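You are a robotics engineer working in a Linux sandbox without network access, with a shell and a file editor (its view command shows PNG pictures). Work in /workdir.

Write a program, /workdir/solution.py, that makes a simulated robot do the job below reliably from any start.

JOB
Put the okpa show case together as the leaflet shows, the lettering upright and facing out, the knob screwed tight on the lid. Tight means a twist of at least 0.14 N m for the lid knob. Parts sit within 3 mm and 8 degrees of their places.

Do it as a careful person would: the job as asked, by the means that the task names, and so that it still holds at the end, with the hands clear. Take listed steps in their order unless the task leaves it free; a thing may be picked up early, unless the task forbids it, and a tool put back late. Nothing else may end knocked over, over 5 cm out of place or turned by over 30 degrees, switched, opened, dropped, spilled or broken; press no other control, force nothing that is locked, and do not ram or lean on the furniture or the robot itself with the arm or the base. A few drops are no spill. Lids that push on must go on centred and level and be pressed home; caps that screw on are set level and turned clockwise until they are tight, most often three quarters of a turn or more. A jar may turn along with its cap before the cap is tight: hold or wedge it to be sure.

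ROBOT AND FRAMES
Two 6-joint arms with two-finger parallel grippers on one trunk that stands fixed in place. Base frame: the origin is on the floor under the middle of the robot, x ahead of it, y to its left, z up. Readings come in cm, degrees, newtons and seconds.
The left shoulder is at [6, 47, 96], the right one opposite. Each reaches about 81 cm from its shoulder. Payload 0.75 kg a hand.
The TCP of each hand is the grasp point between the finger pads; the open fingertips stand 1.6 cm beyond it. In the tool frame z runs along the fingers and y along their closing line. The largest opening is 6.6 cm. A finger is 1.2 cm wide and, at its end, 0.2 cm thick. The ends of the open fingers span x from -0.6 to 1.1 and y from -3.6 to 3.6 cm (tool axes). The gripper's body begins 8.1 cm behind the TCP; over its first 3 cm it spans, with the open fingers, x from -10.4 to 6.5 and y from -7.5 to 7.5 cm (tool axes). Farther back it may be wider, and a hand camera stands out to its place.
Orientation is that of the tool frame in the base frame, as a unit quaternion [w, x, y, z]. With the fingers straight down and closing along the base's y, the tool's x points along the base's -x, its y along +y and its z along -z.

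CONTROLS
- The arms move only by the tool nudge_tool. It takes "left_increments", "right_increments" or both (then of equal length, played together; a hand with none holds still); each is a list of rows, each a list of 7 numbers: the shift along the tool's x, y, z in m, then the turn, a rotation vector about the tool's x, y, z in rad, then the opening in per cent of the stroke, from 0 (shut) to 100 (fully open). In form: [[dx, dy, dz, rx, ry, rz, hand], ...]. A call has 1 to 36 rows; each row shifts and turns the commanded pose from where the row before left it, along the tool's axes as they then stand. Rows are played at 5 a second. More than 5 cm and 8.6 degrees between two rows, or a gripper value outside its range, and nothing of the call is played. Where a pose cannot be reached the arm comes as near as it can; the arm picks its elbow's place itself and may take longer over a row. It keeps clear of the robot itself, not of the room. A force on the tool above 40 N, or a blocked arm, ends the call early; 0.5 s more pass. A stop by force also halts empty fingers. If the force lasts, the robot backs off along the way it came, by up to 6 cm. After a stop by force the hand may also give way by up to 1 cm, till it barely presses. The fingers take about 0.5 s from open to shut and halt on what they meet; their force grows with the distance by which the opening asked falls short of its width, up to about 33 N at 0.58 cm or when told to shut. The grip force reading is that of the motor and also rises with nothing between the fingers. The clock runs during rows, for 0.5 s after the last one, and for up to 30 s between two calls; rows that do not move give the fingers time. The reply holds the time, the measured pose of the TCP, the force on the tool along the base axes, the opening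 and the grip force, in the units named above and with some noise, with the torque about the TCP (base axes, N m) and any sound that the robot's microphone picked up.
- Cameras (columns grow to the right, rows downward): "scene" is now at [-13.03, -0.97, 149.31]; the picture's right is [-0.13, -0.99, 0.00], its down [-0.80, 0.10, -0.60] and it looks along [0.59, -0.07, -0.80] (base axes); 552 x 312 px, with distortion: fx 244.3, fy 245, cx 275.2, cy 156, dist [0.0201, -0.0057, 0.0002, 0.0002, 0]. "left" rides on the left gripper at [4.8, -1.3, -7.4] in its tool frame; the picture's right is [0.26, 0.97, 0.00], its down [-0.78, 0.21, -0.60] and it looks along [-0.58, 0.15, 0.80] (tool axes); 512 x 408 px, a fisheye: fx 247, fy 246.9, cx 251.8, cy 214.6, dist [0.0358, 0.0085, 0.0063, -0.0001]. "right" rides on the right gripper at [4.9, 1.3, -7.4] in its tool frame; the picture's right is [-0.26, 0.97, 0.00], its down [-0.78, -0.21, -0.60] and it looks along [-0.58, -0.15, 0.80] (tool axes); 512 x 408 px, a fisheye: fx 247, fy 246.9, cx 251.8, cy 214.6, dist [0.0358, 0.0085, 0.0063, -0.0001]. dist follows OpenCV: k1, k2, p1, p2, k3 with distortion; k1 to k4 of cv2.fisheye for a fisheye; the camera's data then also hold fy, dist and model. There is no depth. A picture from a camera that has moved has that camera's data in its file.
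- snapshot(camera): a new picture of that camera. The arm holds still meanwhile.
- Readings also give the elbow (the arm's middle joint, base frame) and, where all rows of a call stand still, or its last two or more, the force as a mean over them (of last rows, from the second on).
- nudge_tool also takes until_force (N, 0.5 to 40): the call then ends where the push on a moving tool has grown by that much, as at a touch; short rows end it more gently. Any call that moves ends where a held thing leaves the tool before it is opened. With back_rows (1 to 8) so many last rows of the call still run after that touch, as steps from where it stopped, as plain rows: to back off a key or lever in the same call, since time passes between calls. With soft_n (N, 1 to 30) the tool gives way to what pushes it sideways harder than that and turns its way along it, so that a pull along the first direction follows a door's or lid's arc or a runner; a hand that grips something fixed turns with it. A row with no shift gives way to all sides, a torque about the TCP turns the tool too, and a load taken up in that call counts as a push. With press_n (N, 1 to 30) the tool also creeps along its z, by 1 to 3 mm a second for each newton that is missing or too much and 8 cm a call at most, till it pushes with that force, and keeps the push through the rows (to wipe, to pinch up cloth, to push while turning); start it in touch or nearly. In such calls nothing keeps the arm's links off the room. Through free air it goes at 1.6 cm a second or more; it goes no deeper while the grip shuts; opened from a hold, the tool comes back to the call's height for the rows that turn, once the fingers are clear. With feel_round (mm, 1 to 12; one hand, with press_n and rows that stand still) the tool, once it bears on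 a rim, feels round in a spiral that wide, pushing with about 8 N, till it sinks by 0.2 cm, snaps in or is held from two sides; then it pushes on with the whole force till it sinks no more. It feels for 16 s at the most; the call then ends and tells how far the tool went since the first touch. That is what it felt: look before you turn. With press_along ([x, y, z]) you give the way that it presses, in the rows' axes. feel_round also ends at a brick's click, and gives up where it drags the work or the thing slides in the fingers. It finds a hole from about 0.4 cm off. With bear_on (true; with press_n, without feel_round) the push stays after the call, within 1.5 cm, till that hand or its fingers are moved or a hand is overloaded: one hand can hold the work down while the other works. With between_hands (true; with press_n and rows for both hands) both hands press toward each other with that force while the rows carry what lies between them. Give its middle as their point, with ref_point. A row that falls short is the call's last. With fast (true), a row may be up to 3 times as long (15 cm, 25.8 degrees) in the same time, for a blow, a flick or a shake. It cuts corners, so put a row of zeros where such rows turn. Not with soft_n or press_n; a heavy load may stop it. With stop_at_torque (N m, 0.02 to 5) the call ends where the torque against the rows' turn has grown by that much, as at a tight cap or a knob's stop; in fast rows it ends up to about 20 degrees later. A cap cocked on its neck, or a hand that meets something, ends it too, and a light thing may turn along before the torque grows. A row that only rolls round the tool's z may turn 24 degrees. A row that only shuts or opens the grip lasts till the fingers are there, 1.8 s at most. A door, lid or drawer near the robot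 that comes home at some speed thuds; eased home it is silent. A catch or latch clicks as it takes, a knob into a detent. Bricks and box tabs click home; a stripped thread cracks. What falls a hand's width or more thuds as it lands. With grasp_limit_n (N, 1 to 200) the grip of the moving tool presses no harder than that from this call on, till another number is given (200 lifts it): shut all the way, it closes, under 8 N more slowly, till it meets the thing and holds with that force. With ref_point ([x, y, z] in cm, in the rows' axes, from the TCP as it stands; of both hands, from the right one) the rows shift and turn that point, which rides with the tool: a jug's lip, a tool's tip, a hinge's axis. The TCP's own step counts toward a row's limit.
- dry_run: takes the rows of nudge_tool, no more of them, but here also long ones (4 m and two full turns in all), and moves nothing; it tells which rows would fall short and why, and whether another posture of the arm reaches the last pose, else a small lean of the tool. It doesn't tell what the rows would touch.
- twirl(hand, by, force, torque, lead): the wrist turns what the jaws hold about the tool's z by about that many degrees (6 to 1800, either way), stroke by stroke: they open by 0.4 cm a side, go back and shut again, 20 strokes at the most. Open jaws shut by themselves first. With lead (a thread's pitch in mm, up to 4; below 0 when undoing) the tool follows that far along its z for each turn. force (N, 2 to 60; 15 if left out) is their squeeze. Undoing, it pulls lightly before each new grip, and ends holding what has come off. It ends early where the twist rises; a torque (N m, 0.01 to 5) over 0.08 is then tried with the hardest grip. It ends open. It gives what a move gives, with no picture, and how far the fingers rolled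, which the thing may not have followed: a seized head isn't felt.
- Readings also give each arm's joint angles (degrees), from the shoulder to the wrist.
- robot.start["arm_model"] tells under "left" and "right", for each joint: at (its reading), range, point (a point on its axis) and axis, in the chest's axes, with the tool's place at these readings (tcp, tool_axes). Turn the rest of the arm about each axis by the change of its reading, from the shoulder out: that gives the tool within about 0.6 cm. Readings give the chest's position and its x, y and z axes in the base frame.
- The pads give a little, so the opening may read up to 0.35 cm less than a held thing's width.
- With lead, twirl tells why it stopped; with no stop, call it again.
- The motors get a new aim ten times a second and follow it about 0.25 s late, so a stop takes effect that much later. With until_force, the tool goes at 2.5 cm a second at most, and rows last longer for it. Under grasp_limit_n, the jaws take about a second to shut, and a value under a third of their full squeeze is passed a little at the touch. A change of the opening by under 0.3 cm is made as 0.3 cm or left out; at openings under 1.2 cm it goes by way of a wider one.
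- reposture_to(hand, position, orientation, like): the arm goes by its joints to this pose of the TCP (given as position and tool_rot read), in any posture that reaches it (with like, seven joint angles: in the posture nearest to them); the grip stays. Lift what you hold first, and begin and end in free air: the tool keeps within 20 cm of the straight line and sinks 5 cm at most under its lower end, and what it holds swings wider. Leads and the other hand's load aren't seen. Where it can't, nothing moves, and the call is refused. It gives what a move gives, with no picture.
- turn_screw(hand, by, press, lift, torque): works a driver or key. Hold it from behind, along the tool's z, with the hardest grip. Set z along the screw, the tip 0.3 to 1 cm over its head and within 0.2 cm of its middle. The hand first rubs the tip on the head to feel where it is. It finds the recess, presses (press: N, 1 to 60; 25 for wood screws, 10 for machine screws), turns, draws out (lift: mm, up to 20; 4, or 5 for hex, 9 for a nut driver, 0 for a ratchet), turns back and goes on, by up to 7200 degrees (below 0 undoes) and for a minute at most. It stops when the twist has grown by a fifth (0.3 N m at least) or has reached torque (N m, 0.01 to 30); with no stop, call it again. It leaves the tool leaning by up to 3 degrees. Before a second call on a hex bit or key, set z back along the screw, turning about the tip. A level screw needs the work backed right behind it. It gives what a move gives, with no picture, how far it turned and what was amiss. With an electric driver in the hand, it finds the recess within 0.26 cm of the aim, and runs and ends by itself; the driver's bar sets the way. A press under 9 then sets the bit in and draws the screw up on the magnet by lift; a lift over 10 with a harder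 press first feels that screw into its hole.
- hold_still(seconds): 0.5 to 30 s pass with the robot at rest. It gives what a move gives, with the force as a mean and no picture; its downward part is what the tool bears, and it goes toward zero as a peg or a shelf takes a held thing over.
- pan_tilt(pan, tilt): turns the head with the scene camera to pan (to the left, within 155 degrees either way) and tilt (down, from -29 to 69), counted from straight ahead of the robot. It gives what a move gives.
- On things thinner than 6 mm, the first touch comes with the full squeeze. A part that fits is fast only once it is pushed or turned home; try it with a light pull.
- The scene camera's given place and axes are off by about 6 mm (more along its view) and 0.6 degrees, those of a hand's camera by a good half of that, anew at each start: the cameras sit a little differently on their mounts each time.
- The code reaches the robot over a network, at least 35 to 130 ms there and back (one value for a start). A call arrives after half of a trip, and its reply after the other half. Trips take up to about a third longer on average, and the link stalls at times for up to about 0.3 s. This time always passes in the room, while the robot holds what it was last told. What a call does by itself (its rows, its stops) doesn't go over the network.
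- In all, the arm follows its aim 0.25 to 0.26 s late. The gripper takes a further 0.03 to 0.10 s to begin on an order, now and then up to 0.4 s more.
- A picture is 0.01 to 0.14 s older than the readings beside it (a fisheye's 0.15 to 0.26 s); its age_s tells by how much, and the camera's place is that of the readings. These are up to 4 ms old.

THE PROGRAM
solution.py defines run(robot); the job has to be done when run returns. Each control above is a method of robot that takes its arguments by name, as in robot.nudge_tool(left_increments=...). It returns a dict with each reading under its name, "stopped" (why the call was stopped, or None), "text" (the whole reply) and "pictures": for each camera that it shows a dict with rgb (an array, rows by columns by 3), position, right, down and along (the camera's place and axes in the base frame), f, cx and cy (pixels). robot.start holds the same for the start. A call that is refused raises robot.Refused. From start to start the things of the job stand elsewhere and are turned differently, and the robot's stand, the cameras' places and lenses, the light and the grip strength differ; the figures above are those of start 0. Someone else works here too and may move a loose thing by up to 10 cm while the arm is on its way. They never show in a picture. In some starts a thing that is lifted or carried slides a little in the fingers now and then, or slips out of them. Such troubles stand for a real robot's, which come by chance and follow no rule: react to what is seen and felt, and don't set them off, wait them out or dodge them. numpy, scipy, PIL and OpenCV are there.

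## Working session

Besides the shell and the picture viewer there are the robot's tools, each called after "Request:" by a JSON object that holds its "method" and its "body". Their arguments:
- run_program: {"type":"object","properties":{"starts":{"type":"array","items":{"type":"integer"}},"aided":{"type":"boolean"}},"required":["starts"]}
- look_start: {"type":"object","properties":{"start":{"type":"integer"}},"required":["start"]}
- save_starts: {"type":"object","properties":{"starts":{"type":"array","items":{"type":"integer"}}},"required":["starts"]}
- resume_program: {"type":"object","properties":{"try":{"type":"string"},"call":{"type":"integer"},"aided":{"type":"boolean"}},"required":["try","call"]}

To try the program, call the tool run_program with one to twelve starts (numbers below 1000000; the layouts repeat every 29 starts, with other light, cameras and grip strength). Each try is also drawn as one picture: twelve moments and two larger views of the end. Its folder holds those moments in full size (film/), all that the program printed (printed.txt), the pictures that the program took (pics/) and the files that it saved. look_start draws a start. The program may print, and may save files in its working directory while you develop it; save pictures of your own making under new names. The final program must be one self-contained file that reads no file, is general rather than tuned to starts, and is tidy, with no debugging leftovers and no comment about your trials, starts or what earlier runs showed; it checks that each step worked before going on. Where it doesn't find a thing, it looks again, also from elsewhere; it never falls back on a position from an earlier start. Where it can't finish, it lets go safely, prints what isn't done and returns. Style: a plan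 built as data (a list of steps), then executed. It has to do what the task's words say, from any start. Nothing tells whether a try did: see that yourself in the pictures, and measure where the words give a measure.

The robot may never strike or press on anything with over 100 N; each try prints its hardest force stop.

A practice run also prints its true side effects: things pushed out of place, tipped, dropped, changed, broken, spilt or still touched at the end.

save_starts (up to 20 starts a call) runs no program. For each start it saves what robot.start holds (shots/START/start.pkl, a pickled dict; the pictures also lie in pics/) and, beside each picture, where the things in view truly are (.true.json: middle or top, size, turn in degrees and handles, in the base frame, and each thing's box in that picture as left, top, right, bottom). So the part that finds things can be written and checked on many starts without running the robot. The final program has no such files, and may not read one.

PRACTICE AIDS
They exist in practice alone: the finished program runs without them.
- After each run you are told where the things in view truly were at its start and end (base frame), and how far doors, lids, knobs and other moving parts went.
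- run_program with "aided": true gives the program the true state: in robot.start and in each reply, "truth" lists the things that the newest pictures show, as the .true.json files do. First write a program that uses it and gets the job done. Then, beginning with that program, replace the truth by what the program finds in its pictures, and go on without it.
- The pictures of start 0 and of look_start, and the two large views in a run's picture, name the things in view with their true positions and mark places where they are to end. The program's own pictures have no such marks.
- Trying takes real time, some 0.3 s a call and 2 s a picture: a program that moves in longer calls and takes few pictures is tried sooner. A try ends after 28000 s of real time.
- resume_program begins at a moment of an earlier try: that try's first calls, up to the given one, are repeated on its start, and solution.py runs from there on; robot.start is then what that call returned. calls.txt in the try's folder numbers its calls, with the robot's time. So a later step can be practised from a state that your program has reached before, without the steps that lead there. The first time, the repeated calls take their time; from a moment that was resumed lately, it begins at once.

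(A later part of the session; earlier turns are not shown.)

Request:
{"method": "run_program", "body": {"starts": [3,4,5,6,7,9,10,11,14,15], "aided": true}}

```text
start 3: the program ran to its end; ended at 616 s after 393 calls; force stops 0; side effects: case lid is still touched; picture: runs/012_start3/film.png
truly, at the start (base frame, cm): show case plinth middle [45.9, -9.6, 75.3], turned -176.0 degrees; corner post middle [55.2, 31.3, 82.6], turned 95.0 degrees; corner post middle [55.8, 25.3, 82.6], turned -85.0 degrees; corner post middle [56.3, 19.3, 82.6], turned -175.0 degrees; corner post middle [56.9, 13.3, 82.6], turned 5.0 degrees; top frame middle [38.3, 19.1, 75.8], turned -85.0 degrees; lettered pane middle [46.2, -37.4, 81.2], turned -94.0 degrees; short pane middle [49.9, -37.6, 81.2], turned -94.0 degrees; short pane middle [53.6, -37.9, 81.2], turned -94.0 degrees; long plain pane middle [57.3, -38.2, 81.2], turned -94.0 degrees; show case lid middle [34.8, -36.5, 76.8], turned -94.0 degrees; lid knob middle [50.8, 32.5, 76.1], turned 2.0 degrees; post board middle [43.8, 19.6, 75.3], turned -85.0 degrees; pane board middle [42.6, -37.1, 75.5], turned -94.0 degrees
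truly, at the end (base frame, cm): show case plinth middle [38.0, -8.2, 75.3], turned 179.0 degrees; corner post middle [26.4, -16.0, 82.3], turned -1.0 degrees; corner post middle [49.7, -0.3, 82.4], turned 179.0 degrees; corner post middle [26.7, 0.1, 82.4], turned -91.0 degrees; top frame middle [38.2, -8.1, 90.2], turned -1.0 degrees; lettered pane middle [38.0, -16.1, 82.9], turned -1.0 degrees; short pane middle [26.5, -8.0, 82.9], turned 89.0 degrees; long plain pane middle [38.2, -0.1, 82.9], turned 179.0 degrees; show case lid middle [38.3, -8.0, 92.3], turned -1.0 degrees; lid knob middle [50.8, 32.5, 76.1], turned 2.0 degrees; post board middle [43.8, 19.6, 75.3], turned -85.0 degrees; pane board middle [42.6, -37.1, 75.5], turned -94.0 degrees; show case leaflet middle [77.3, -14.7, 87.3], turned -90.0 degrees
393 Trouble('the lid does not go in')

start 4: the program ran to its end; ended at 117 s after 63 calls; force stops 0; side effects: none; picture: runs/012_start4/film.png
truly, at the start (base frame, cm): show case plinth middle [48.7, 7.0, 75.3], turned -105.0 degrees; corner post middle [59.1, 49.7, 82.6], turned 86.0 degrees; corner post middle [58.7, 43.7, 82.6], turned -94.0 degrees; corner post middle [58.4, 37.7, 82.6], turned 176.0 degrees; corner post middle [58.0, 31.7, 82.6], turned -4.0 degrees; top frame middle [40.5, 40.4, 75.8], turned -94.0 degrees; lettered pane middle [51.9, -26.2, 81.2], turned -86.0 degrees; short pane middle [55.6, -26.0, 81.2], turned -86.0 degrees; short pane middle [59.2, -25.7, 81.2], turned -86.0 degrees; long plain pane middle [62.9, -25.4, 81.2], turned -86.0 degrees; show case lid middle [41.0, -23.7, 76.8], turned 86.0 degrees; lid knob middle [40.5, 39.9, 76.1], turned 86.0 degrees; pane board middle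 [48.3, -26.5, 75.5], turned -86.0 degrees; yellow t-shirt middle [65.0, 69.4, 77.5], its own corners (two of the hem, then the upper outer ends) [[64.5, 61.3, 74.2], [62.7, 68.9, 74.1], [74.8, 71.0, 74.1], [57.7, 63.3, 74.3]], the middle of its top edge [70.3, 78.6, 74.2], 17% lying open; post board middle [46.0, 40.0, 75.3], turned -94.0 degrees
truly, at the end (base frame, cm): show case plinth middle [38.8, 7.0, 75.3], turned -92.0 degrees; corner post middle [45.9, -4.0, 77.6], turned -175.0 degrees; corner post middle [75.8, 30.0, 82.7], turned -70.0 degrees; corner post middle [78.4, 25.6, 82.7], turned -160.0 degrees; corner post middle [79.6, 19.6, 82.6], turned 20.0 degrees; top frame middle [60.2, 20.2, 75.8], turned -70.0 degrees; lettered pane middle [51.9, -26.2, 81.2], turned -86.0 degrees; short pane middle [55.6, -26.0, 81.2], turned -86.0 degrees; short pane middle [59.2, -25.7, 81.2], turned -86.0 degrees; long plain pane middle [62.9, -25.4, 81.2], turned -86.0 degrees; show case lid middle [41.0, -23.7, 76.8], turned 86.0 degrees; lid knob middle [60.2, 19.5, 76.1], turned 111.0 degrees; post board middle [65.2, 22.4, 75.3], turned -70.0 degrees; yellow t-shirt middle [65.0, 69.4, 77.5], its own corners (two of the hem, then the upper outer ends) [[64.5, 61.3, 74.2], [62.7, 68.9, 74.1], [74.8, 71.0, 74.1], [57.7, 63.3, 74.3]], the middle of its top edge [70.3, 78.6, 74.2], 17% lying open; pane board middle [48.3, -26.5, 75.5], turned -86.0 degrees
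63 Trouble('the fingers shut to 0.00 cm on the post')

start 5: the program ran to its end; ended at 803 s after 421 calls; force stops 0; side effects: none; picture: runs/012_start5/film.png
truly, at the start (base frame, cm): show case plinth middle [44.5, -0.8, 75.3], turned -16.0 degrees; corner post middle [58.2, 40.8, 82.6], turned 90.0 degrees; corner post middle [58.2, 34.8, 82.6], turned -90.0 degrees; corner post middle [58.3, 28.8, 82.6], turned -180.0 degrees; corner post middle [58.3, 22.8, 82.6], turned 0.0 degrees; top frame middle [40.2, 30.2, 75.8], turned -90.0 degrees; lettered pane middle [51.5, -30.2, 81.2], turned -92.0 degrees; short pane middle [55.2, -30.4, 81.2], turned -92.0 degrees; short pane middle [58.9, -30.5, 81.2], turned -92.0 degrees; long plain pane middle [62.6, -30.6, 81.2], turned -92.0 degrees; show case lid middle [38.5, -35.1, 76.8], turned 98.0 degrees; lid knob middle [40.2, 29.7, 76.1], turned 90.0 degrees; pane board middle [47.9, -30.1, 75.5], turned -92.0 degrees; post board middle [45.7, 30.2, 75.3], turned -90.0 degrees
truly, at the end (base frame, cm): show case plinth middle [42.0, -4.8, 75.3], turned 0.0 degrees; corner post middle [30.4, -12.7, 82.3], turned 0.0 degrees; corner post middle [30.6, 3.3, 82.3], turned -90.0 degrees; top frame middle [42.0, -4.8, 90.2], turned 179.0 degrees; lettered pane middle [42.0, -12.8, 82.9], turned 0.0 degrees; short pane middle [30.5, -4.6, 82.9], turned -90.0 degrees; show case lid middle [42.1, -4.8, 92.3], turned 179.0 degrees; lid knob middle [42.1, -4.8, 94.5], turned -122.0 degrees; post board middle [45.7, 30.2, 75.3], turned -90.0 degrees; pane board middle [47.9, -30.1, 75.5], turned -92.0 degrees

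start 6: the program ran to its end; ended at 488 s after 290 calls; force stops 0; side effects: case post3 on the floor; picture: runs/012_start6/film.png
truly, at the start (base frame, cm): show case plinth middle [55.2, -4.4, 75.3], turned -91.0 degrees; corner post middle [61.8, 39.2, 82.6], turned 91.0 degrees; corner post middle [61.9, 33.2, 82.6], turned -89.0 degrees; corner post middle [62.0, 27.2, 82.6], turned -179.0 degrees; corner post middle [62.1, 21.2, 82.6], turned 1.0 degrees; top frame middle [44.0, 28.4, 75.8], turned -89.0 degrees; lettered pane middle [51.1, -35.5, 81.2], turned -90.0 degrees; short pane middle [54.8, -35.5, 81.2], turned -90.0 degrees; short pane middle [58.5, -35.5, 81.2], turned -90.0 degrees; long plain pane middle [62.2, -35.5, 81.2], turned -90.0 degrees; show case lid middle [39.3, -42.5, 76.8], turned -102.0 degrees; lid knob middle [44.0, 27.9, 76.1], turned 91.0 degrees; pane board middle [47.5, -35.5, 75.5], turned -90.0 degrees; post board middle [49.5, 28.5, 75.3], turned -89.0 degrees
truly, at the end (base frame, cm): show case plinth middle [41.2, -6.6, 75.3], turned -87.0 degrees; corner post middle [33.8, -18.5, 82.3], turned 3.0 degrees; corner post middle [49.8, -17.7, 82.3], turned 94.0 degrees; corner post middle [48.7, 5.4, 82.4], turned -177.0 degrees; top frame middle [44.1, 27.7, 75.8], turned -91.0 degrees; lettered pane middle [33.3, -6.8, 82.9], turned -87.0 degrees; short pane middle [40.7, 5.1, 82.9], turned -177.0 degrees; short pane middle [41.8, -18.1, 82.9], turned 3.0 degrees; long plain pane middle [49.2, -6.1, 82.9], turned -88.0 degrees; show case lid middle [39.3, -42.5, 76.8], turned -102.0 degrees; pane board middle [47.5, -35.5, 75.5], turned -90.0 degrees; post board middle [49.6, 27.7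, 75.3], turned -91.0 degrees
290 Trouble('no way to bring the top frame to its place')

start 7: the program ran to its end; ended at 97 s after 51 calls; force stops 0; side effects: none; picture: runs/012_start7/film.png
truly, at the start (base frame, cm): show case plinth middle [51.7, 2.3, 75.3], turned 178.0 degrees; corner post middle [59.0, 42.6, 82.6], turned 98.0 degrees; corner post middle [59.8, 36.6, 82.6], turned -82.0 degrees; corner post middle [60.6, 30.7, 82.6], turned -172.0 degrees; corner post middle [61.4, 24.7, 82.6], turned 8.0 degrees; top frame middle [42.5, 29.7, 75.8], turned -82.0 degrees; lettered pane middle [50.6, -31.1, 81.2], turned -89.0 degrees; short pane middle [54.3, -31.1, 81.2], turned -89.0 degrees; short pane middle [58.0, -31.0, 81.2], turned -89.0 degrees; long plain pane middle [61.7, -31.0, 81.2], turned -89.0 degrees; show case lid middle [40.5, -33.4, 76.8], turned 96.0 degrees; lid knob middle [42.6, 29.2, 76.1], turned 98.0 degrees; yellow t-shirt middle [65.0, 59.4, 77.5], its own corners (two of the hem, then the upper outer ends) [[64.5, 51.3, 74.2], [62.7, 58.9, 74.1], [74.8, 61.0, 74.1], [57.7, 53.3, 74.3]], the middle of its top edge [70.3, 68.6, 74.2], 17% lying open
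truly, at the end (base frame, cm): show case plinth middle [42.6, -4.4, 75.3], turned -179.0 degrees; corner post middle [59.0, 42.6, 82.6], turned 98.0 degrees; corner post middle [43.9, -17.3, 77.0], turned -130.0 degrees; corner post middle [60.6, 30.7, 82.6], turned -172.0 degrees; corner post middle [61.4, 24.7, 82.6], turned 8.0 degrees; top frame middle [42.5, 29.7, 75.8], turned -82.0 degrees; lettered pane middle [50.6, -31.1, 81.2], turned -89.0 degrees; short pane middle [54.3, -31.1, 81.2], turned -89.0 degrees; short pane middle [58.0, -31.0, 81.2], turned -89.0 degrees; long plain pane middle [61.7, -31.0, 81.2], turned -89.0 degrees; show case lid middle [40.5, -33.4, 76.8], turned 96.0 degrees; lid knob middle [42.6, 29.2, 76.1], turned 98.0 degrees; pane board middle [47.1, -31.2, 75.5], turned -89.0 degrees
51 Trouble('the arm stopped on its way: stopped in row 4 (right hand): the held thing left the tool; the commanded pose is now the measured one')

start 9: the program ran to its end; ended at 790 s after 384 calls; force stops 0; side effects: none; picture: runs/012_start9/film.png
truly, at the start (base frame, cm): show case plinth middle [46.5, 7.9, 75.3], turned 174.0 degrees; corner post middle [55.3, 50.0, 82.6], turned 90.0 degrees; corner post middle [55.3, 44.0, 82.6], turned -90.0 degrees; corner post middle [55.3, 38.0, 82.6], turned 180.0 degrees; corner post middle [55.3, 32.0, 82.6], turned 0.0 degrees; top frame middle [37.3, 39.6, 75.8], turned -90.0 degrees; lettered pane middle [46.8, -20.5, 81.2], turned -88.0 degrees; short pane middle [50.5, -20.4, 81.2], turned -88.0 degrees; short pane middle [54.2, -20.3, 81.2], turned -88.0 degrees; long plain pane middle [57.9, -20.2, 81.2], turned -88.0 degrees; show case lid middle [35.4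, -20.9, 76.8], turned -88.0 degrees; lid knob middle [50.8, 49.3, 76.1], turned 14.0 degrees; post board middle [42.8, 39.5, 75.3], turned -90.0 degrees; pane board middle [43.2, -20.7, 75.5], turned -88.0 degrees; show case leaflet middle [74.3, 21.7, 87.3], turned -92.0 degrees
truly, at the end (base frame, cm): show case plinth middle [39.2, 8.4, 75.3], turned -176.0 degrees; corner post middle [27.3, 15.6, 82.3], turned -85.0 degrees; corner post middle [28.3, -0.4, 82.3], turned 4.0 degrees; top frame middle [39.2, 8.4, 90.2], turned 4.0 degrees; lettered pane middle [39.8, 0.4, 82.9], turned 4.0 degrees; short pane middle [42.7, 8.6, 76.8], turned -86.0 degrees; short pane middle [27.7, 7.7, 82.9], turned -86.0 degrees; long plain pane middle [38.8, 16.4, 82.9], turned 4.0 degrees; show case lid middle [39.3, 8.4, 92.3], turned 5.0 degrees; lid knob middle [39.3, 8.4, 94.3], turned 6.0 degrees; post board middle [42.8, 39.5, 75.3], turned -90.0 degrees; pane board middle [43.2, -20.7, 75.5], turned -88.0 degrees

start 10: the program ran to its end; ended at 597 s after 358 calls; force stops 0; side effects: case frame is still touched; picture: runs/012_start10/film.png
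truly, at the start (base frame, cm): show case plinth middle [42.5, 1.2, 75.3], turned -169.0 degrees; corner post middle [55.9, 43.5, 82.6], turned 92.0 degrees; corner post middle [56.1, 37.5, 82.6], turned -88.0 degrees; corner post middle [56.3, 31.5, 82.6], turned -178.0 degrees; corner post middle [56.5, 25.5, 82.6], turned 2.0 degrees; top frame middle [38.3, 32.4, 75.8], turned -88.0 degrees; lettered pane middle [47.0, -29.1, 81.2], turned -83.0 degrees; short pane middle [50.6, -28.7, 81.2], turned -83.0 degrees; short pane middle [54.3, -28.3, 81.2], turned -83.0 degrees; long plain pane middle [58.0, -27.8, 81.2], turned -83.0 degrees; show case lid middle [35.7, -30.5, 76.8], turned -83.0 degrees; lid knob middle [51.1, 40.1, 76.1], turned -96.0 degrees; pane board middle [43.4, -29.5, 75.5], turned -83.0 degrees
truly, at the end (base frame, cm): show case plinth middle [38.5, 6.6, 75.3], turned 180.0 degrees; corner post middle [50.4, -1.9, 82.4], turned 90.0 degrees; corner post middle [26.6, 14.5, 82.4], turned -90.0 degrees; corner post middle [50.5, 14.9, 82.4], turned 180.0 degrees; corner post middle [26.5, -1.5, 82.5], turned 0.0 degrees; top frame middle [38.6, 6.3, 91.2], turned 0.0 degrees; lettered pane middle [38.3, -1.4, 83.4], turned 1.0 degrees; short pane middle [50.7, 6.3, 83.8], turned -91.0 degrees; short pane middle [26.5, 6.5, 82.9], turned -90.0 degrees; long plain pane middle [38.6, 14.1, 83.5], turned -1.0 degrees; show case lid middle [35.7, -30.5, 76.8], turned -83.0 degrees; lid knob middle [51.1, 40.1, 76.1], turned -96.0 degrees; post board middle [43.8, 32.6, 75.3], turned -88.0 degrees; pane board middle [43.4, -29.5, 75.5], turned -83.0 degrees; show case leaflet middle [74.7, 4.5, 87.3], turned -93.0 degrees
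358 Trouble('the top frame does not go in')

start 11: the program ran to its end; ended at 773 s after 370 calls; force stops 0; side effects: none; picture: runs/012_start11/film.png
truly, at the start (base frame, cm): show case plinth middle [47.4, 4.0, 75.3], turned -89.0 degrees; corner post middle [58.4, 46.8, 82.6], turned 95.0 degrees; corner post middle [58.9, 40.8, 82.6], turned -85.0 degrees; corner post middle [59.5, 34.8, 82.6], turned -175.0 degrees; corner post middle [60.0, 28.8, 82.6], turned 5.0 degrees; top frame middle [41.4, 34.8, 75.8], turned -85.0 degrees; lettered pane middle [50.9, -26.2, 81.2], turned -90.0 degrees; short pane middle [54.6, -26.2, 81.2], turned -90.0 degrees; short pane middle [58.3, -26.2, 81.2], turned -90.0 degrees; long plain pane middle [62.0, -26.2, 81.2], turned -90.0 degrees; show case lid middle [39.5, -26.2, 76.8], turned -90.0 degrees; lid knob middle [41.4, 34.3, 76.1], turned 95.0 degrees; pane board middle [47.3, -26.2, 75.5], turned -90.0 degrees; yellow t-shirt middle [65.0, 64.4, 77.5], its own corners (two of the hem, then the upper outer ends) [[64.5, 56.4, 74.2], [62.7, 63.9, 74.1], [74.8, 66.1, 74.1], [57.7, 58.4, 74.3]], the middle of its top edge [70.2, 73.6, 74.2], 17% lying open
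truly, at the end (base frame, cm): show case plinth middle [39.0, 4.8, 75.3], turned -93.0 degrees; corner post middle [30.5, -6.3, 82.3], turned -3.0 degrees; corner post middle [31.6, 16.7, 82.3], turned -93.0 degrees; top frame middle [39.1, 4.8, 90.2], turned -93.0 degrees; lettered pane middle [31.0, 5.3, 82.9], turned -93.0 degrees; short pane middle [38.6, -6.6, 82.9], turned 177.0 degrees; show case lid middle [39.2, 4.7, 92.3], turned -93.0 degrees; lid knob middle [39.2, 4.7, 94.5], turned -49.0 degrees; post board middle [46.9, 35.3, 75.3], turned -85.0 degrees; pane board middle [47.3, -26.2, 75.5], turned -90.0 degrees

start 14: the program ran to its end; ended at 176 s after 104 calls; force stops 0; side effects: none; picture: runs/012_start14/film.png
truly, at the start (base frame, cm): show case plinth middle [44.7, 8.1, 75.3], turned 0.0 degrees; corner post middle [60.6, 45.2, 82.6], turned 89.0 degrees; corner post middle [60.4, 39.2, 82.6], turned -91.0 degrees; corner post middle [60.3, 33.2, 82.6], turned 179.0 degrees; corner post middle [60.2, 27.2, 82.6], turned -1.0 degrees; top frame middle [42.3, 35.1, 75.8], turned -91.0 degrees; lettered pane middle [51.2, -23.7, 81.2], turned -84.0 degrees; short pane middle [54.9, -23.3, 81.2], turned -84.0 degrees; short pane middle [58.6, -23.0, 81.2], turned -84.0 degrees; long plain pane middle [62.3, -22.6, 81.2], turned -84.0 degrees; show case lid middle [38.3, -27.2, 76.8], turned 81.0 degrees; lid knob middle [55.1, 30.2, 76.1], turned -90.0 degrees; pane board middle [47.6, -24.0, 75.5], turned -84.0 degrees; yellow t-shirt middle [65.0, 64.4, 77.5], its own corners (two of the hem, then the upper outer ends) [[64.5, 56.4, 74.2], [62.7, 63.9, 74.1], [74.8, 66.1, 74.1], [57.7, 58.4, 74.3]],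 the middle of its top edge [70.2, 73.6, 74.2], 17% lying open
truly, at the end (base frame, cm): show case plinth middle [43.1, 10.0, 75.3], turned 1.0 degrees; corner post middle [54.7, 2.1, 82.3], turned 89.0 degrees; corner post middle [54.5, 18.0, 82.3], turned -179.0 degrees; corner post middle [31.2, 13.0, 77.6], turned 162.0 degrees; corner post middle [60.2, 27.2, 82.6], turned -1.0 degrees; top frame middle [42.3, 35.1, 75.8], turned -91.0 degrees; lettered pane middle [51.2, -23.7, 81.2], turned -84.0 degrees; short pane middle [54.9, -23.3, 81.2], turned -84.0 degrees; short pane middle [58.6, -23.0, 81.2], turned -84.0 degrees; long plain pane middle [62.3, -22.6, 81.2], turned -84.0 degrees; show case lid middle [38.3, -27.2, 76.8], turned 81.0 degrees; lid knob middle [55.1, 30.2, 76.1], turned -90.0 degrees; pane board middle [47.6, -24.0, 75.5], turned -84.0 degrees; post board middle [47.8, 35.0, 75.3], turned -91.0 degrees
104 Trouble('the arm stopped on its way: stopped in row 8 (left hand): the held thing left the tool; the commanded pose is now the measured one')

start 15: the program ran to its end; ended at 722 s after 344 calls; force stops 0; side effects: none; picture: runs/012_start15/film.png
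truly, at the start (base frame, cm): show case plinth middle [40.3, -6.7, 75.3], turned -16.0 degrees; corner post middle [55.9, 36.3, 82.6], turned 88.0 degrees; corner post middle [55.7, 30.3, 82.6], turned -92.0 degrees; corner post middle [55.5, 24.3, 82.6], turned 178.0 degrees; corner post middle [55.4, 18.3, 82.6], turned -2.0 degrees; top frame middle [37.6, 26.4, 75.8], turned -92.0 degrees; lettered pane middle [46.7, -38.3, 81.2], turned -91.0 degrees; short pane middle [50.4, -38.4, 81.2], turned -91.0 degrees; short pane middle [54.1, -38.4, 81.2], turned -91.0 degrees; long plain pane middle [57.8, -38.5, 81.2], turned -91.0 degrees; show case lid middle [35.3, -38.1, 76.8], turned -91.0 degrees; lid knob middle [55.4, 10.8, 75.8], turned -89.0 degrees; yellow t-shirt middle [60.0, 54.4, 77.5], its own corners (two of the hem, then the upper outer ends) [[59.5, 46.3, 74.2], [57.7, 53.9, 74.1], [69.8, 56.0, 74.1], [52.7, 48.3, 74.3]], the middle of its top edge [65.3, 63.6, 74.2], 17% lying open; pane board middle [43.1, -38.2, 75.5], turned -91.0 degrees
truly, at the end (base frame, cm): show case plinth middle [39.2, -8.2, 75.3], turned -4.0 degrees; corner post middle [51.3, -1.1, 82.3], turned 176.0 degrees; corner post middle [28.3, 0.6, 82.3], turned -94.0 degrees; corner post middle [27.1, -15.3, 82.3], turned -5.0 degrees; top frame middle [39.2, -8.2, 90.2], turned -5.0 degrees; lettered pane middle [38.6, -16.1, 82.9], turned -4.0 degrees; short pane middle [50.7, -9.0, 82.9], turned -94.0 degrees; short pane middle [27.7, -7.3, 82.9], turned 86.0 degrees; long plain pane middle [39.9, -0.2, 82.9], turned 176.0 degrees; show case lid middle [39.1, -8.2, 92.3], turned -5.0 degrees; lid knob middle [39.1, -8.2, 94.4], turned 135.0 degrees; pane board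 middle [43.1, -38.2, 75.5], turned -91.0 degrees; post board middle [43.1, 26.2, 75.3], turned -92.0 degrees; yellow t-shirt middle [60.0, 54.4, 77.5], its own corners (two of the hem, then the upper outer ends) [[59.5, 46.3, 74.2], [57.7, 53.9, 74.1], [69.8, 56.0, 74.1], [52.7, 48.3, 74.3]], the middle of its top edge [65.3, 63.6, 74.2], 17% lying open
```

```bash
cd /workdir; ls; wc -l src/*.py dev/*.py; cat build.sh; ls runs
```

```text
__pycache__
build.sh
dev
pics
runs
shots
solution.py
src
start0
   157 src/c1_geometry.py
   159 src/c2_shapes.py
   193 src/c3_vision.py
   155 src/c4_world.py
   118 src/c5_arm.py
   288 src/c6_planning.py
   126 src/c8_job.py
   239 src/c9_skills.py
    15 dev/a1.py
    22 dev/a10.py
     8 dev/a2.py
    14 dev/a3.py
    29 dev/a4.py
    31 dev/a5.py
    18 dev/a6.py
    26 dev/a7.py
    47 dev/a8.py
    11 dev/a9.py
    26 dev/b1.py
    22 dev/b2.py
    40 dev/b3.py
    17 dev/b4.py
    16 dev/b5.py
    30 dev/b6.py
    11 dev/b7.py
    25 dev/b8.py
    20 dev/c1.py
    15 dev/c2.py
    19 dev/c3.py
    14 dev/c4.py
    10 dev/c5.py
     9 dev/c6.py
    18 dev/c7.py
    10 dev/calls.py
    40 dev/common.py
    11 dev/d1.py
    17 dev/d2.py
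    21 dev/d3.py
    39 dev/e1.py
    23 dev/e2.py
    12 dev/e3.py
    14 dev/layouts.py
     6 dev/ls.py
    23 dev/lv.py
    44 dev/off.py
    21 dev/replay.py
    16 dev/sheet.py
    61 dev/tail.py
    65 dev/v0.py
    99 dev/v1.py
    30 dev/x1.py
    50 dev/x2.py
    34 dev/x3.py
    67 dev/x_base.py
  2651 total
#!/bin/bash
# build.sh EXPERIMENT : development build
cd /workdir
cat src/c*.py dev/common.py "$@" dev/tail.py > solution.py
python3 -m py_compile solution.py
002_start1
004_start0
005_start0
006_start2
007_start0
008_start0
009_start1
010_start1
010_start3
011_start1
011_start12
011_start13
011_start2
012_start10
012_start11
012_start14
012_start15
012_start3
012_start4
012_start5
012_start6
012_start7
012_start9
```

```bash
cd /workdir; cat src/c1_geometry.py src/c2_shapes.py
```

```text
"""Builds the okpa show case: plinth, posts, panes, top frame, lid and knob.

Lengths are in cm and angles in degrees.  A pose is a 4 x 4 matrix; a small change of a pose is a
6-vector (shift, rotation vector in radians) along its own axes.
"""
import itertools
from dataclasses import dataclass, replace

import cv2
import numpy as np
from scipy.ndimage import gaussian_filter1d, maximum_filter1d
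from scipy.sparse.csgraph import dijkstra
from scipy.spatial import ConvexHull
from scipy.spatial.transform import Rotation

X, Y, Z = np.eye(3)


class Trouble(Exception):
    """A step did not work out."""


# ---------------------------------------------------------------------------------------- geometry

def pose(rotation=np.eye(3), position=(0, 0, 0)):
    out = np.eye(4)
    out[:3, :3], out[:3, 3] = rotation, position
    return out


def shift(x=0.0, y=0.0, z=0.0):
    return pose(position=(x, y, z))


def turn(axis, degrees):
    """Rotation about the axis 'x', 'y' or 'z'; an array of angles gives an array of poses."""
    angle = np.radians(degrees)
    i, j = {'x': (1, 2), 'y': (2, 0), 'z': (0, 1)}[axis]
    out = np.tile(np.eye(4), np.shape(angle) + (1, 1))
    out[..., i, i] = out[..., j, j] = np.cos(angle)
    out[..., j, i], out[..., i, j] = np.sin(angle), -np.sin(angle)
    return out


def inv(m):
    return pose(m[:3, :3].T, -m[:3, :3].T @ m[:3, 3])


def apply(m, points):
    return np.asarray(points, float) @ np.swapaxes(m[..., :3, :3], -1, -2) + (m[:3, 3] if m.ndim == 2 else m[:, None, :3, 3])


def exp(change):
    return pose(Rotation.from_rotvec(change[3:]).as_matrix(), change[:3])


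def log(m):
    return np.r_[m[:3, 3], Rotation.from_matrix(m[:3, :3]).as_rotvec()]


def adjoint(m):
    r = m[:3, :3]
    return np.block([[r, np.cross(m[:3, 3], r.T).T], [np.zeros((3, 3)), r]])


def unit(v):
    return v / (np.linalg.norm(v, axis=-1, keepdims=True) + 1e-12)


def spread(*values):
    """Covariance from the standard deviations of three shifts (cm) and three turns (degrees)."""
    return np.diag(np.r_[values[:3], np.radians(values[3:])] ** 2)


def apart(a, b):
    """Distance and angle between two poses."""
    change = log(inv(a) @ b)
    return np.linalg.norm(change[:3]), np.degrees(np.linalg.norm(change[3:]))


def between(a, b, step=1.0, angle=3.0):
    """Poses on the straight way from a (left out) to b."""
    distance, degrees = apart(a, b)
    count = int(max(1, np.ceil(distance / step), np.ceil(degrees / angle)))
    return [a @ exp(log(inv(a) @ b) * (i + 1) / count) for i in range(count)]


def heading(m):
    return np.degrees(np.arctan2(m[1, 0], m[0, 0]))


def wrap(degrees, period=360.0):
    return (degrees + period / 2) % period - period / 2


def flat(x, y, z, yaw):
    return shift(x, y, z) @ turn('z', yaw)


def pointing(azimuth, tilt, roll=0.0):
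    """Tool orientation: fingers down, then tilted toward the azimuth, the camera on the low side."""
    return turn('z', azimuth) @ turn('y', 180 - tilt) @ turn('z', roll)


# -------------------------------------------------------------------------------------- kinematics

JOINT_RANGE = np.array([[-175, -104, 2, -175, -105, -175], [175, 70, 178, 175, 126, 175]], float)
UPPER_ARM, FOREARM, WRIST_TO_TCP = np.array([6.0, 0.0, 30.0]), 30.0, 20.0
REACH = 58.7


def shoulder(side):
    return np.array([6.0, 47.0 * side, 96.0])


def links(q, side):
    """Frames after each joint, then the tool's; q may be an array of postures."""
    q = np.moveaxis(np.asarray(q, float), -1, 0)
    steps = [shift(*shoulder(side)) @ turn('z', -side * q[0]), turn('y', q[1]),
             shift(*UPPER_ARM) @ turn('y', q[2] - 90), shift(FOREARM) @ turn('x', -side * q[3]),
             turn('y', q[4]), turn('x', -side * q[5]), shift(WRIST_TO_TCP) @ turn('y', 90)]
    return list(itertools.accumulate(steps, np.matmul))


def forward(q, side):
    return links(q, side)[-1]


def screws(q, side):
    """Twist of the tool in the base frame for each radian of each joint."""
    axes = (-side * Z, Y, Y, -side * X, Y, -side * X)
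    return np.array([adjoint(link)[:, 3:] @ axis for link, axis in zip(links(q, side), axes)]).T


def stretch(tool, side):
    """Distance from the shoulder to the wrist."""
    return np.linalg.norm(tool[:3, 3] - WRIST_TO_TCP * tool[:3, 2] - shoulder(side))


def inverse(tool, side):
    """Joint angles for a tool pose, elbow up and wrist bent the usual way."""
    wrist = tool[:3, 3] - WRIST_TO_TCP * tool[:3, 2] - shoulder(side)
    upper, span = np.linalg.norm(UPPER_ARM), np.linalg.norm(wrist)
    crank = np.degrees(np.arctan2(UPPER_ARM[0], UPPER_ARM[2]))

    def corner(a, b, opposite):
        return np.degrees(np.arccos(np.clip((a * a + b * b - opposite ** 2) / (2 * a * b), -1, 1)))

    waist = np.degrees(np.arctan2(wrist[1], wrist[0]))
    lift = np.degrees(np.arccos(wrist[2] / span)) - corner(upper, span, FOREARM) - crank
    elbow = 180 - corner(upper, FOREARM, span) + crank
    r = inv(turn('z', waist) @ turn('y', lift + elbow - 90)) @ tool @ turn('y', -90)
    first, bend, last = np.degrees([np.arctan2(r[1, 0], -r[2, 0]), np.arccos(np.clip(r[0, 0], -1, 1)),
                                    np.arctan2(r[0, 1], r[0, 2])])
    return np.array([-side * waist, lift, elbow, -side * first, bend, -side * last])


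# ------------------------------------------------------------------------------------------ shapes

@dataclass
class Edge:
    """An edge between two faces (or round a mark, with one normal) and how its inner side looks."""
    start: np.ndarray
    end: np.ndarray
    normal: np.ndarray
    other: np.ndarray | None
    cue: str
    crease: str | None = 'crease'


@dataclass
class Shape:
    """Edges for the cameras, boxes (low and high corner) for collisions, and boxes that block the view."""
    edges: list
    boxes: list
    screens: list | None = None
    share: float = 0.45

    def __post_init__(self):
        self.screens = self.boxes if self.screens is None else self.screens

    def points(self, spacing=1.5):
        return np.vstack([box_points(low, high, spacing) for low, high in self.boxes])


def box_points(low, high, spacing):
    axes = [np.linspace(a, b, int(np.ceil((b - a) / spacing)) + 1) for a, b in zip(low, high)]
    grid = np.stack(np.meshgrid(*axes), -1).reshape(-1, 3)
    return grid[(np.isclose(grid, low) | np.isclose(grid, high)).any(1)]


def oblong(half_x, half_y, x=0.0, y=0.0):
    return [(x + half_x, y + half_y), (x - half_x, y + half_y), (x - half_x, y - half_y), (x + half_x, y - half_y)]


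def block(half_x, half_y, bottom, top, x=0.0, y=0.0):
    return np.array([x - half_x, y - half_y, bottom]), np.array([x + half_x, y + half_y, top])


def prism(outline, bottom, top, cue, which='top bottom sides'):
    """Edges of an upright prism; a clockwise outline gives those of a hole."""
    outline = np.array(outline, float)
    normals = [unit(np.array([dy, -dx, 0])) for dx, dy in np.roll(outline, -1, 0) - outline]
    edges = []
    for i, (a, b) in enumerate(zip(outline, np.roll(outline, -1, 0))):
        if 'top' in which:
            edges.append(Edge(np.r_[a, top], np.r_[b, top], Z, normals[i], cue))
        if 'bottom' in which:
            edges.append(Edge(np.r_[a, bottom], np.r_[b, bottom], -Z, normals[i], cue))
        if 'sides' in which and np.cross(normals[i - 1], normals[i])[2] > 0:
            edges.append(Edge(np.r_[a, bottom], np.r_[a, top], normals[i - 1], normals[i], cue))
    return edges


def mark(outline, height, cue):
    return [Edge(e.start, e.end, Z, None, cue) for e in prism(outline, height, height, cue, 'top')]


def lathe(profile, cue, count=12):
    """Edges of a turned body, from its radius at each height; only its outline is looked for."""
    rings = np.array([np.c_[circle(radius, count), np.full(count, height)] for radius, height in profile])
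    faces = unit(np.cross(np.roll(rings[:-1], -1, 1) - rings[:-1], rings[1:] - rings[:-1]))
    faces = np.concatenate([np.tile(-Z, (1, count, 1)), faces, np.tile(Z, (1, count, 1))])
    return ([Edge(ring[i - 1], ring[i], faces[k, i - 1], faces[k + 1, i - 1], cue, None) for k, ring in enumerate(rings) for i in range(count)]
            + [Edge(rings[k, i], rings[k + 1, i], faces[k + 1, i - 1], faces[k + 1, i], cue, None)
               for k in range(len(rings) - 1) for i in range(count)])


def circle(radius, count):
    angles = 2 * np.pi * np.arange(count) / count
    return np.c_[np.cos(angles), np.sin(angles)] * radius


CORNERS = ((1, 1), (-1, 1), (-1, -1), (1, -1))
CASE_HALF, SOCKET_AT = (13.0, 9.5), np.array([11.5, 8.0])
PLINTH_TOP, SOCKET_DEPTH, SOCKET_HALF = 2.6, 2.0, 1.05
POST_HALF, POST_LENGTH, GROOVE_HALF, GROOVE_DEPTH, BEVEL = 1.0, 15.5, 0.2, 0.5, (0.15, 0.3)
PANE_HEIGHT, PANE_HALF, LONG_PANE, SHORT_PANE = 12.6, 0.15, 10.9, 7.4
FRAME_HEIGHT, FRAME_INNER, FRAME_SOCKET = 1.8, (10.0, 6.5), 0.8
LID_HALF, LID_PLATE, LID_PLUG, BOSS_RADIUS, BOSS_TOP, STUD_TOP = (11.18, 7.68), (0.7, 1.3), (9.9, 6.4), 1.3, 2.7, 3.8
KNOB_RADIUS, KNOB_HEIGHT, STUD_RADIUS, THREAD_START = 1.65, 2.4, 0.29, 3.1
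BOARD_HALF, BOARD_TOP, RACK_TOP = (16.0, 14.0), 0.9, 2.7
POST_RACK = [block(2.3, 11.5, BOARD_TOP, RACK_TOP, 12.55, 1.5)]
POST_STANDS = [flat(12.55, y, BOARD_TOP, yaw) for y, yaw in ((-7.5, 0), (-1.5, 180), (4.5, -90), (10.5, 90))]
PANE_RACK = [block(7.15, 0.8, BOARD_TOP, 3.0, 9.15, y) for y in (5, -5)]
PANE_STANDS = [flat(x, 0, BOARD_TOP, -90) for x in (3.6, 7.3, 11.0, 14.7)]
LEAFLET, LEAFLET_LEAN = (42.0, 31.0), 38.0


def plinth_shape():
    edges = prism(oblong(*CASE_HALF), 0, PLINTH_TOP, 'blue') + mark(oblong(10, 6.5), PLINTH_TOP + 0.08, '-blue')
    for corner in CORNERS:
        edges += mark(oblong(SOCKET_HALF, SOCKET_HALF, *SOCKET_AT * corner), PLINTH_TOP, '-light')
    return Shape(edges, [block(*CASE_HALF, 0, PLINTH_TOP)])


def post_shape():
    """The grooves face +x and +y; the ends are bevelled and the grooves flare there."""
    (inset, rise), a, g, d = BEVEL, POST_HALF, GROOVE_HALF, POST_HALF - GROOVE_DEPTH

    def outline(a, g):
        return [(-a, -a), (a, -a), (a, -g), (d, -g), (d, g), (a, g), (a, a), (g, a), (g, d), (-g, d), (-g, a), (-a, a)]

    edges = prism(outline(a, g), rise, POST_LENGTH - rise, 'any', 'sides')
    for end, up, which in ((0, -1, 'bottom'), (POST_LENGTH, 1, 'top')):
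        level = end - up * rise
        for outer, inner in zip(prism(outline(a, g), level, level, 'any', which), prism(outline(a - inset, g + inset), end, end, 'any', which)):
            if outer.start @ outer.other > d + 0.1:
                bevel = unit(outer.other * rise + inner.normal * inset)
                edges += [Edge(inner.start, inner.end, inner.normal, bevel, 'any'), Edge(outer.start, outer.end, outer.other, bevel, 'any')]
    cores = [((-a, -a), (d, d)), ((d, -a), (a, -g)), ((-a, d), (-g, a)), ((g, g), (a, a))]
    return Shape(edges, [block(a, a, 0, POST_LENGTH)], [(np.r_[low, rise], np.r_[high, POST_LENGTH - rise]) for low, high in cores])


def pane_shape(half_length):
    edges = [replace(edge, crease=None) for edge in prism(oblong(half_length, PANE_HALF), 0, PANE_HEIGHT, 'glass')]
    return Shape(edges, [block(half_length, PANE_HALF, 0, PANE_HEIGHT)], [], 0.25)


def frame_shape():
    (a, b), (c, d) = CASE_HALF, FRAME_INNER
    edges = prism(oblong(a, b), 0, FRAME_HEIGHT, 'blue') + prism(oblong(c, d)[::-1], 0, FRAME_HEIGHT, 'blue')
    return Shape(edges, [block((a - c) / 2, b, 0, FRAME_HEIGHT, x=s * (a + c) / 2) for s in (1, -1)]
                 + [block(a, (b - d) / 2, 0, FRAME_HEIGHT, y=s * (b + d) / 2) for s in (1, -1)])


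def lid_shape():
    edges = prism(oblong(*LID_HALF), *LID_PLATE, 'light') + lathe([(BOSS_RADIUS, LID_PLATE[1]), (BOSS_RADIUS, BOSS_TOP)], 'any')
    return Shape(edges + lathe([(STUD_RADIUS, BOSS_TOP), (STUD_RADIUS, STUD_TOP)], 'any', 6),
                 [block(*LID_HALF, *LID_PLATE), block(*LID_PLUG, 0, LID_PLATE[0]), block(0.85, 0.85, LID_PLATE[1], BOSS_TOP)])


def knob_shape():
    profile = [(KNOB_RADIUS - 0.02, 0), (KNOB_RADIUS, KNOB_HEIGHT - 0.24), (KNOB_RADIUS - 0.2, KNOB_HEIGHT)]
    return Shape(lathe(profile, 'red'), [block(1.3, 1.3, 0, KNOB_HEIGHT)], [block(1, 1, 0, KNOB_HEIGHT)])


def board_shape(rack):
    return Shape(prism(oblong(*BOARD_HALF), 0, BOARD_TOP, 'wood'), [block(*BOARD_HALF, 0, BOARD_TOP), *rack])


def leaflet_shape():
    return Shape([], [block(1, LEAFLET[0] / 2, 0, LEAFLET[1], x=1)], [])


def finger_corners(opening, side):
    """Corners of the hull of one finger, in the tool frame."""
    sections = [(1.56, (-0.13, 0.83), (0.0, 0.23)), (-4.5, (-2.3, 2.7), (0.4, 2.9)), (-8.1, (-2.6, 2.7), (0.4, 3.6))]
    return np.array([(x, side * (y + opening / 2), z) for z, xs, ys in sections for x in xs for y in ys])


CAMERA_BOX = block(2.0, 2.6, -11.0, -6.6, x=4.8)
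BODY_BOXES = [block(2.8, 7.5, -11.0, -8.1), block(3.9, 2.6, -15.2, -9.8, x=-6.7), block(4.0, 4.0, -22.0, -11.0)]
GRIPPER_BOXES = [CAMERA_BOX, *BODY_BOXES]
```

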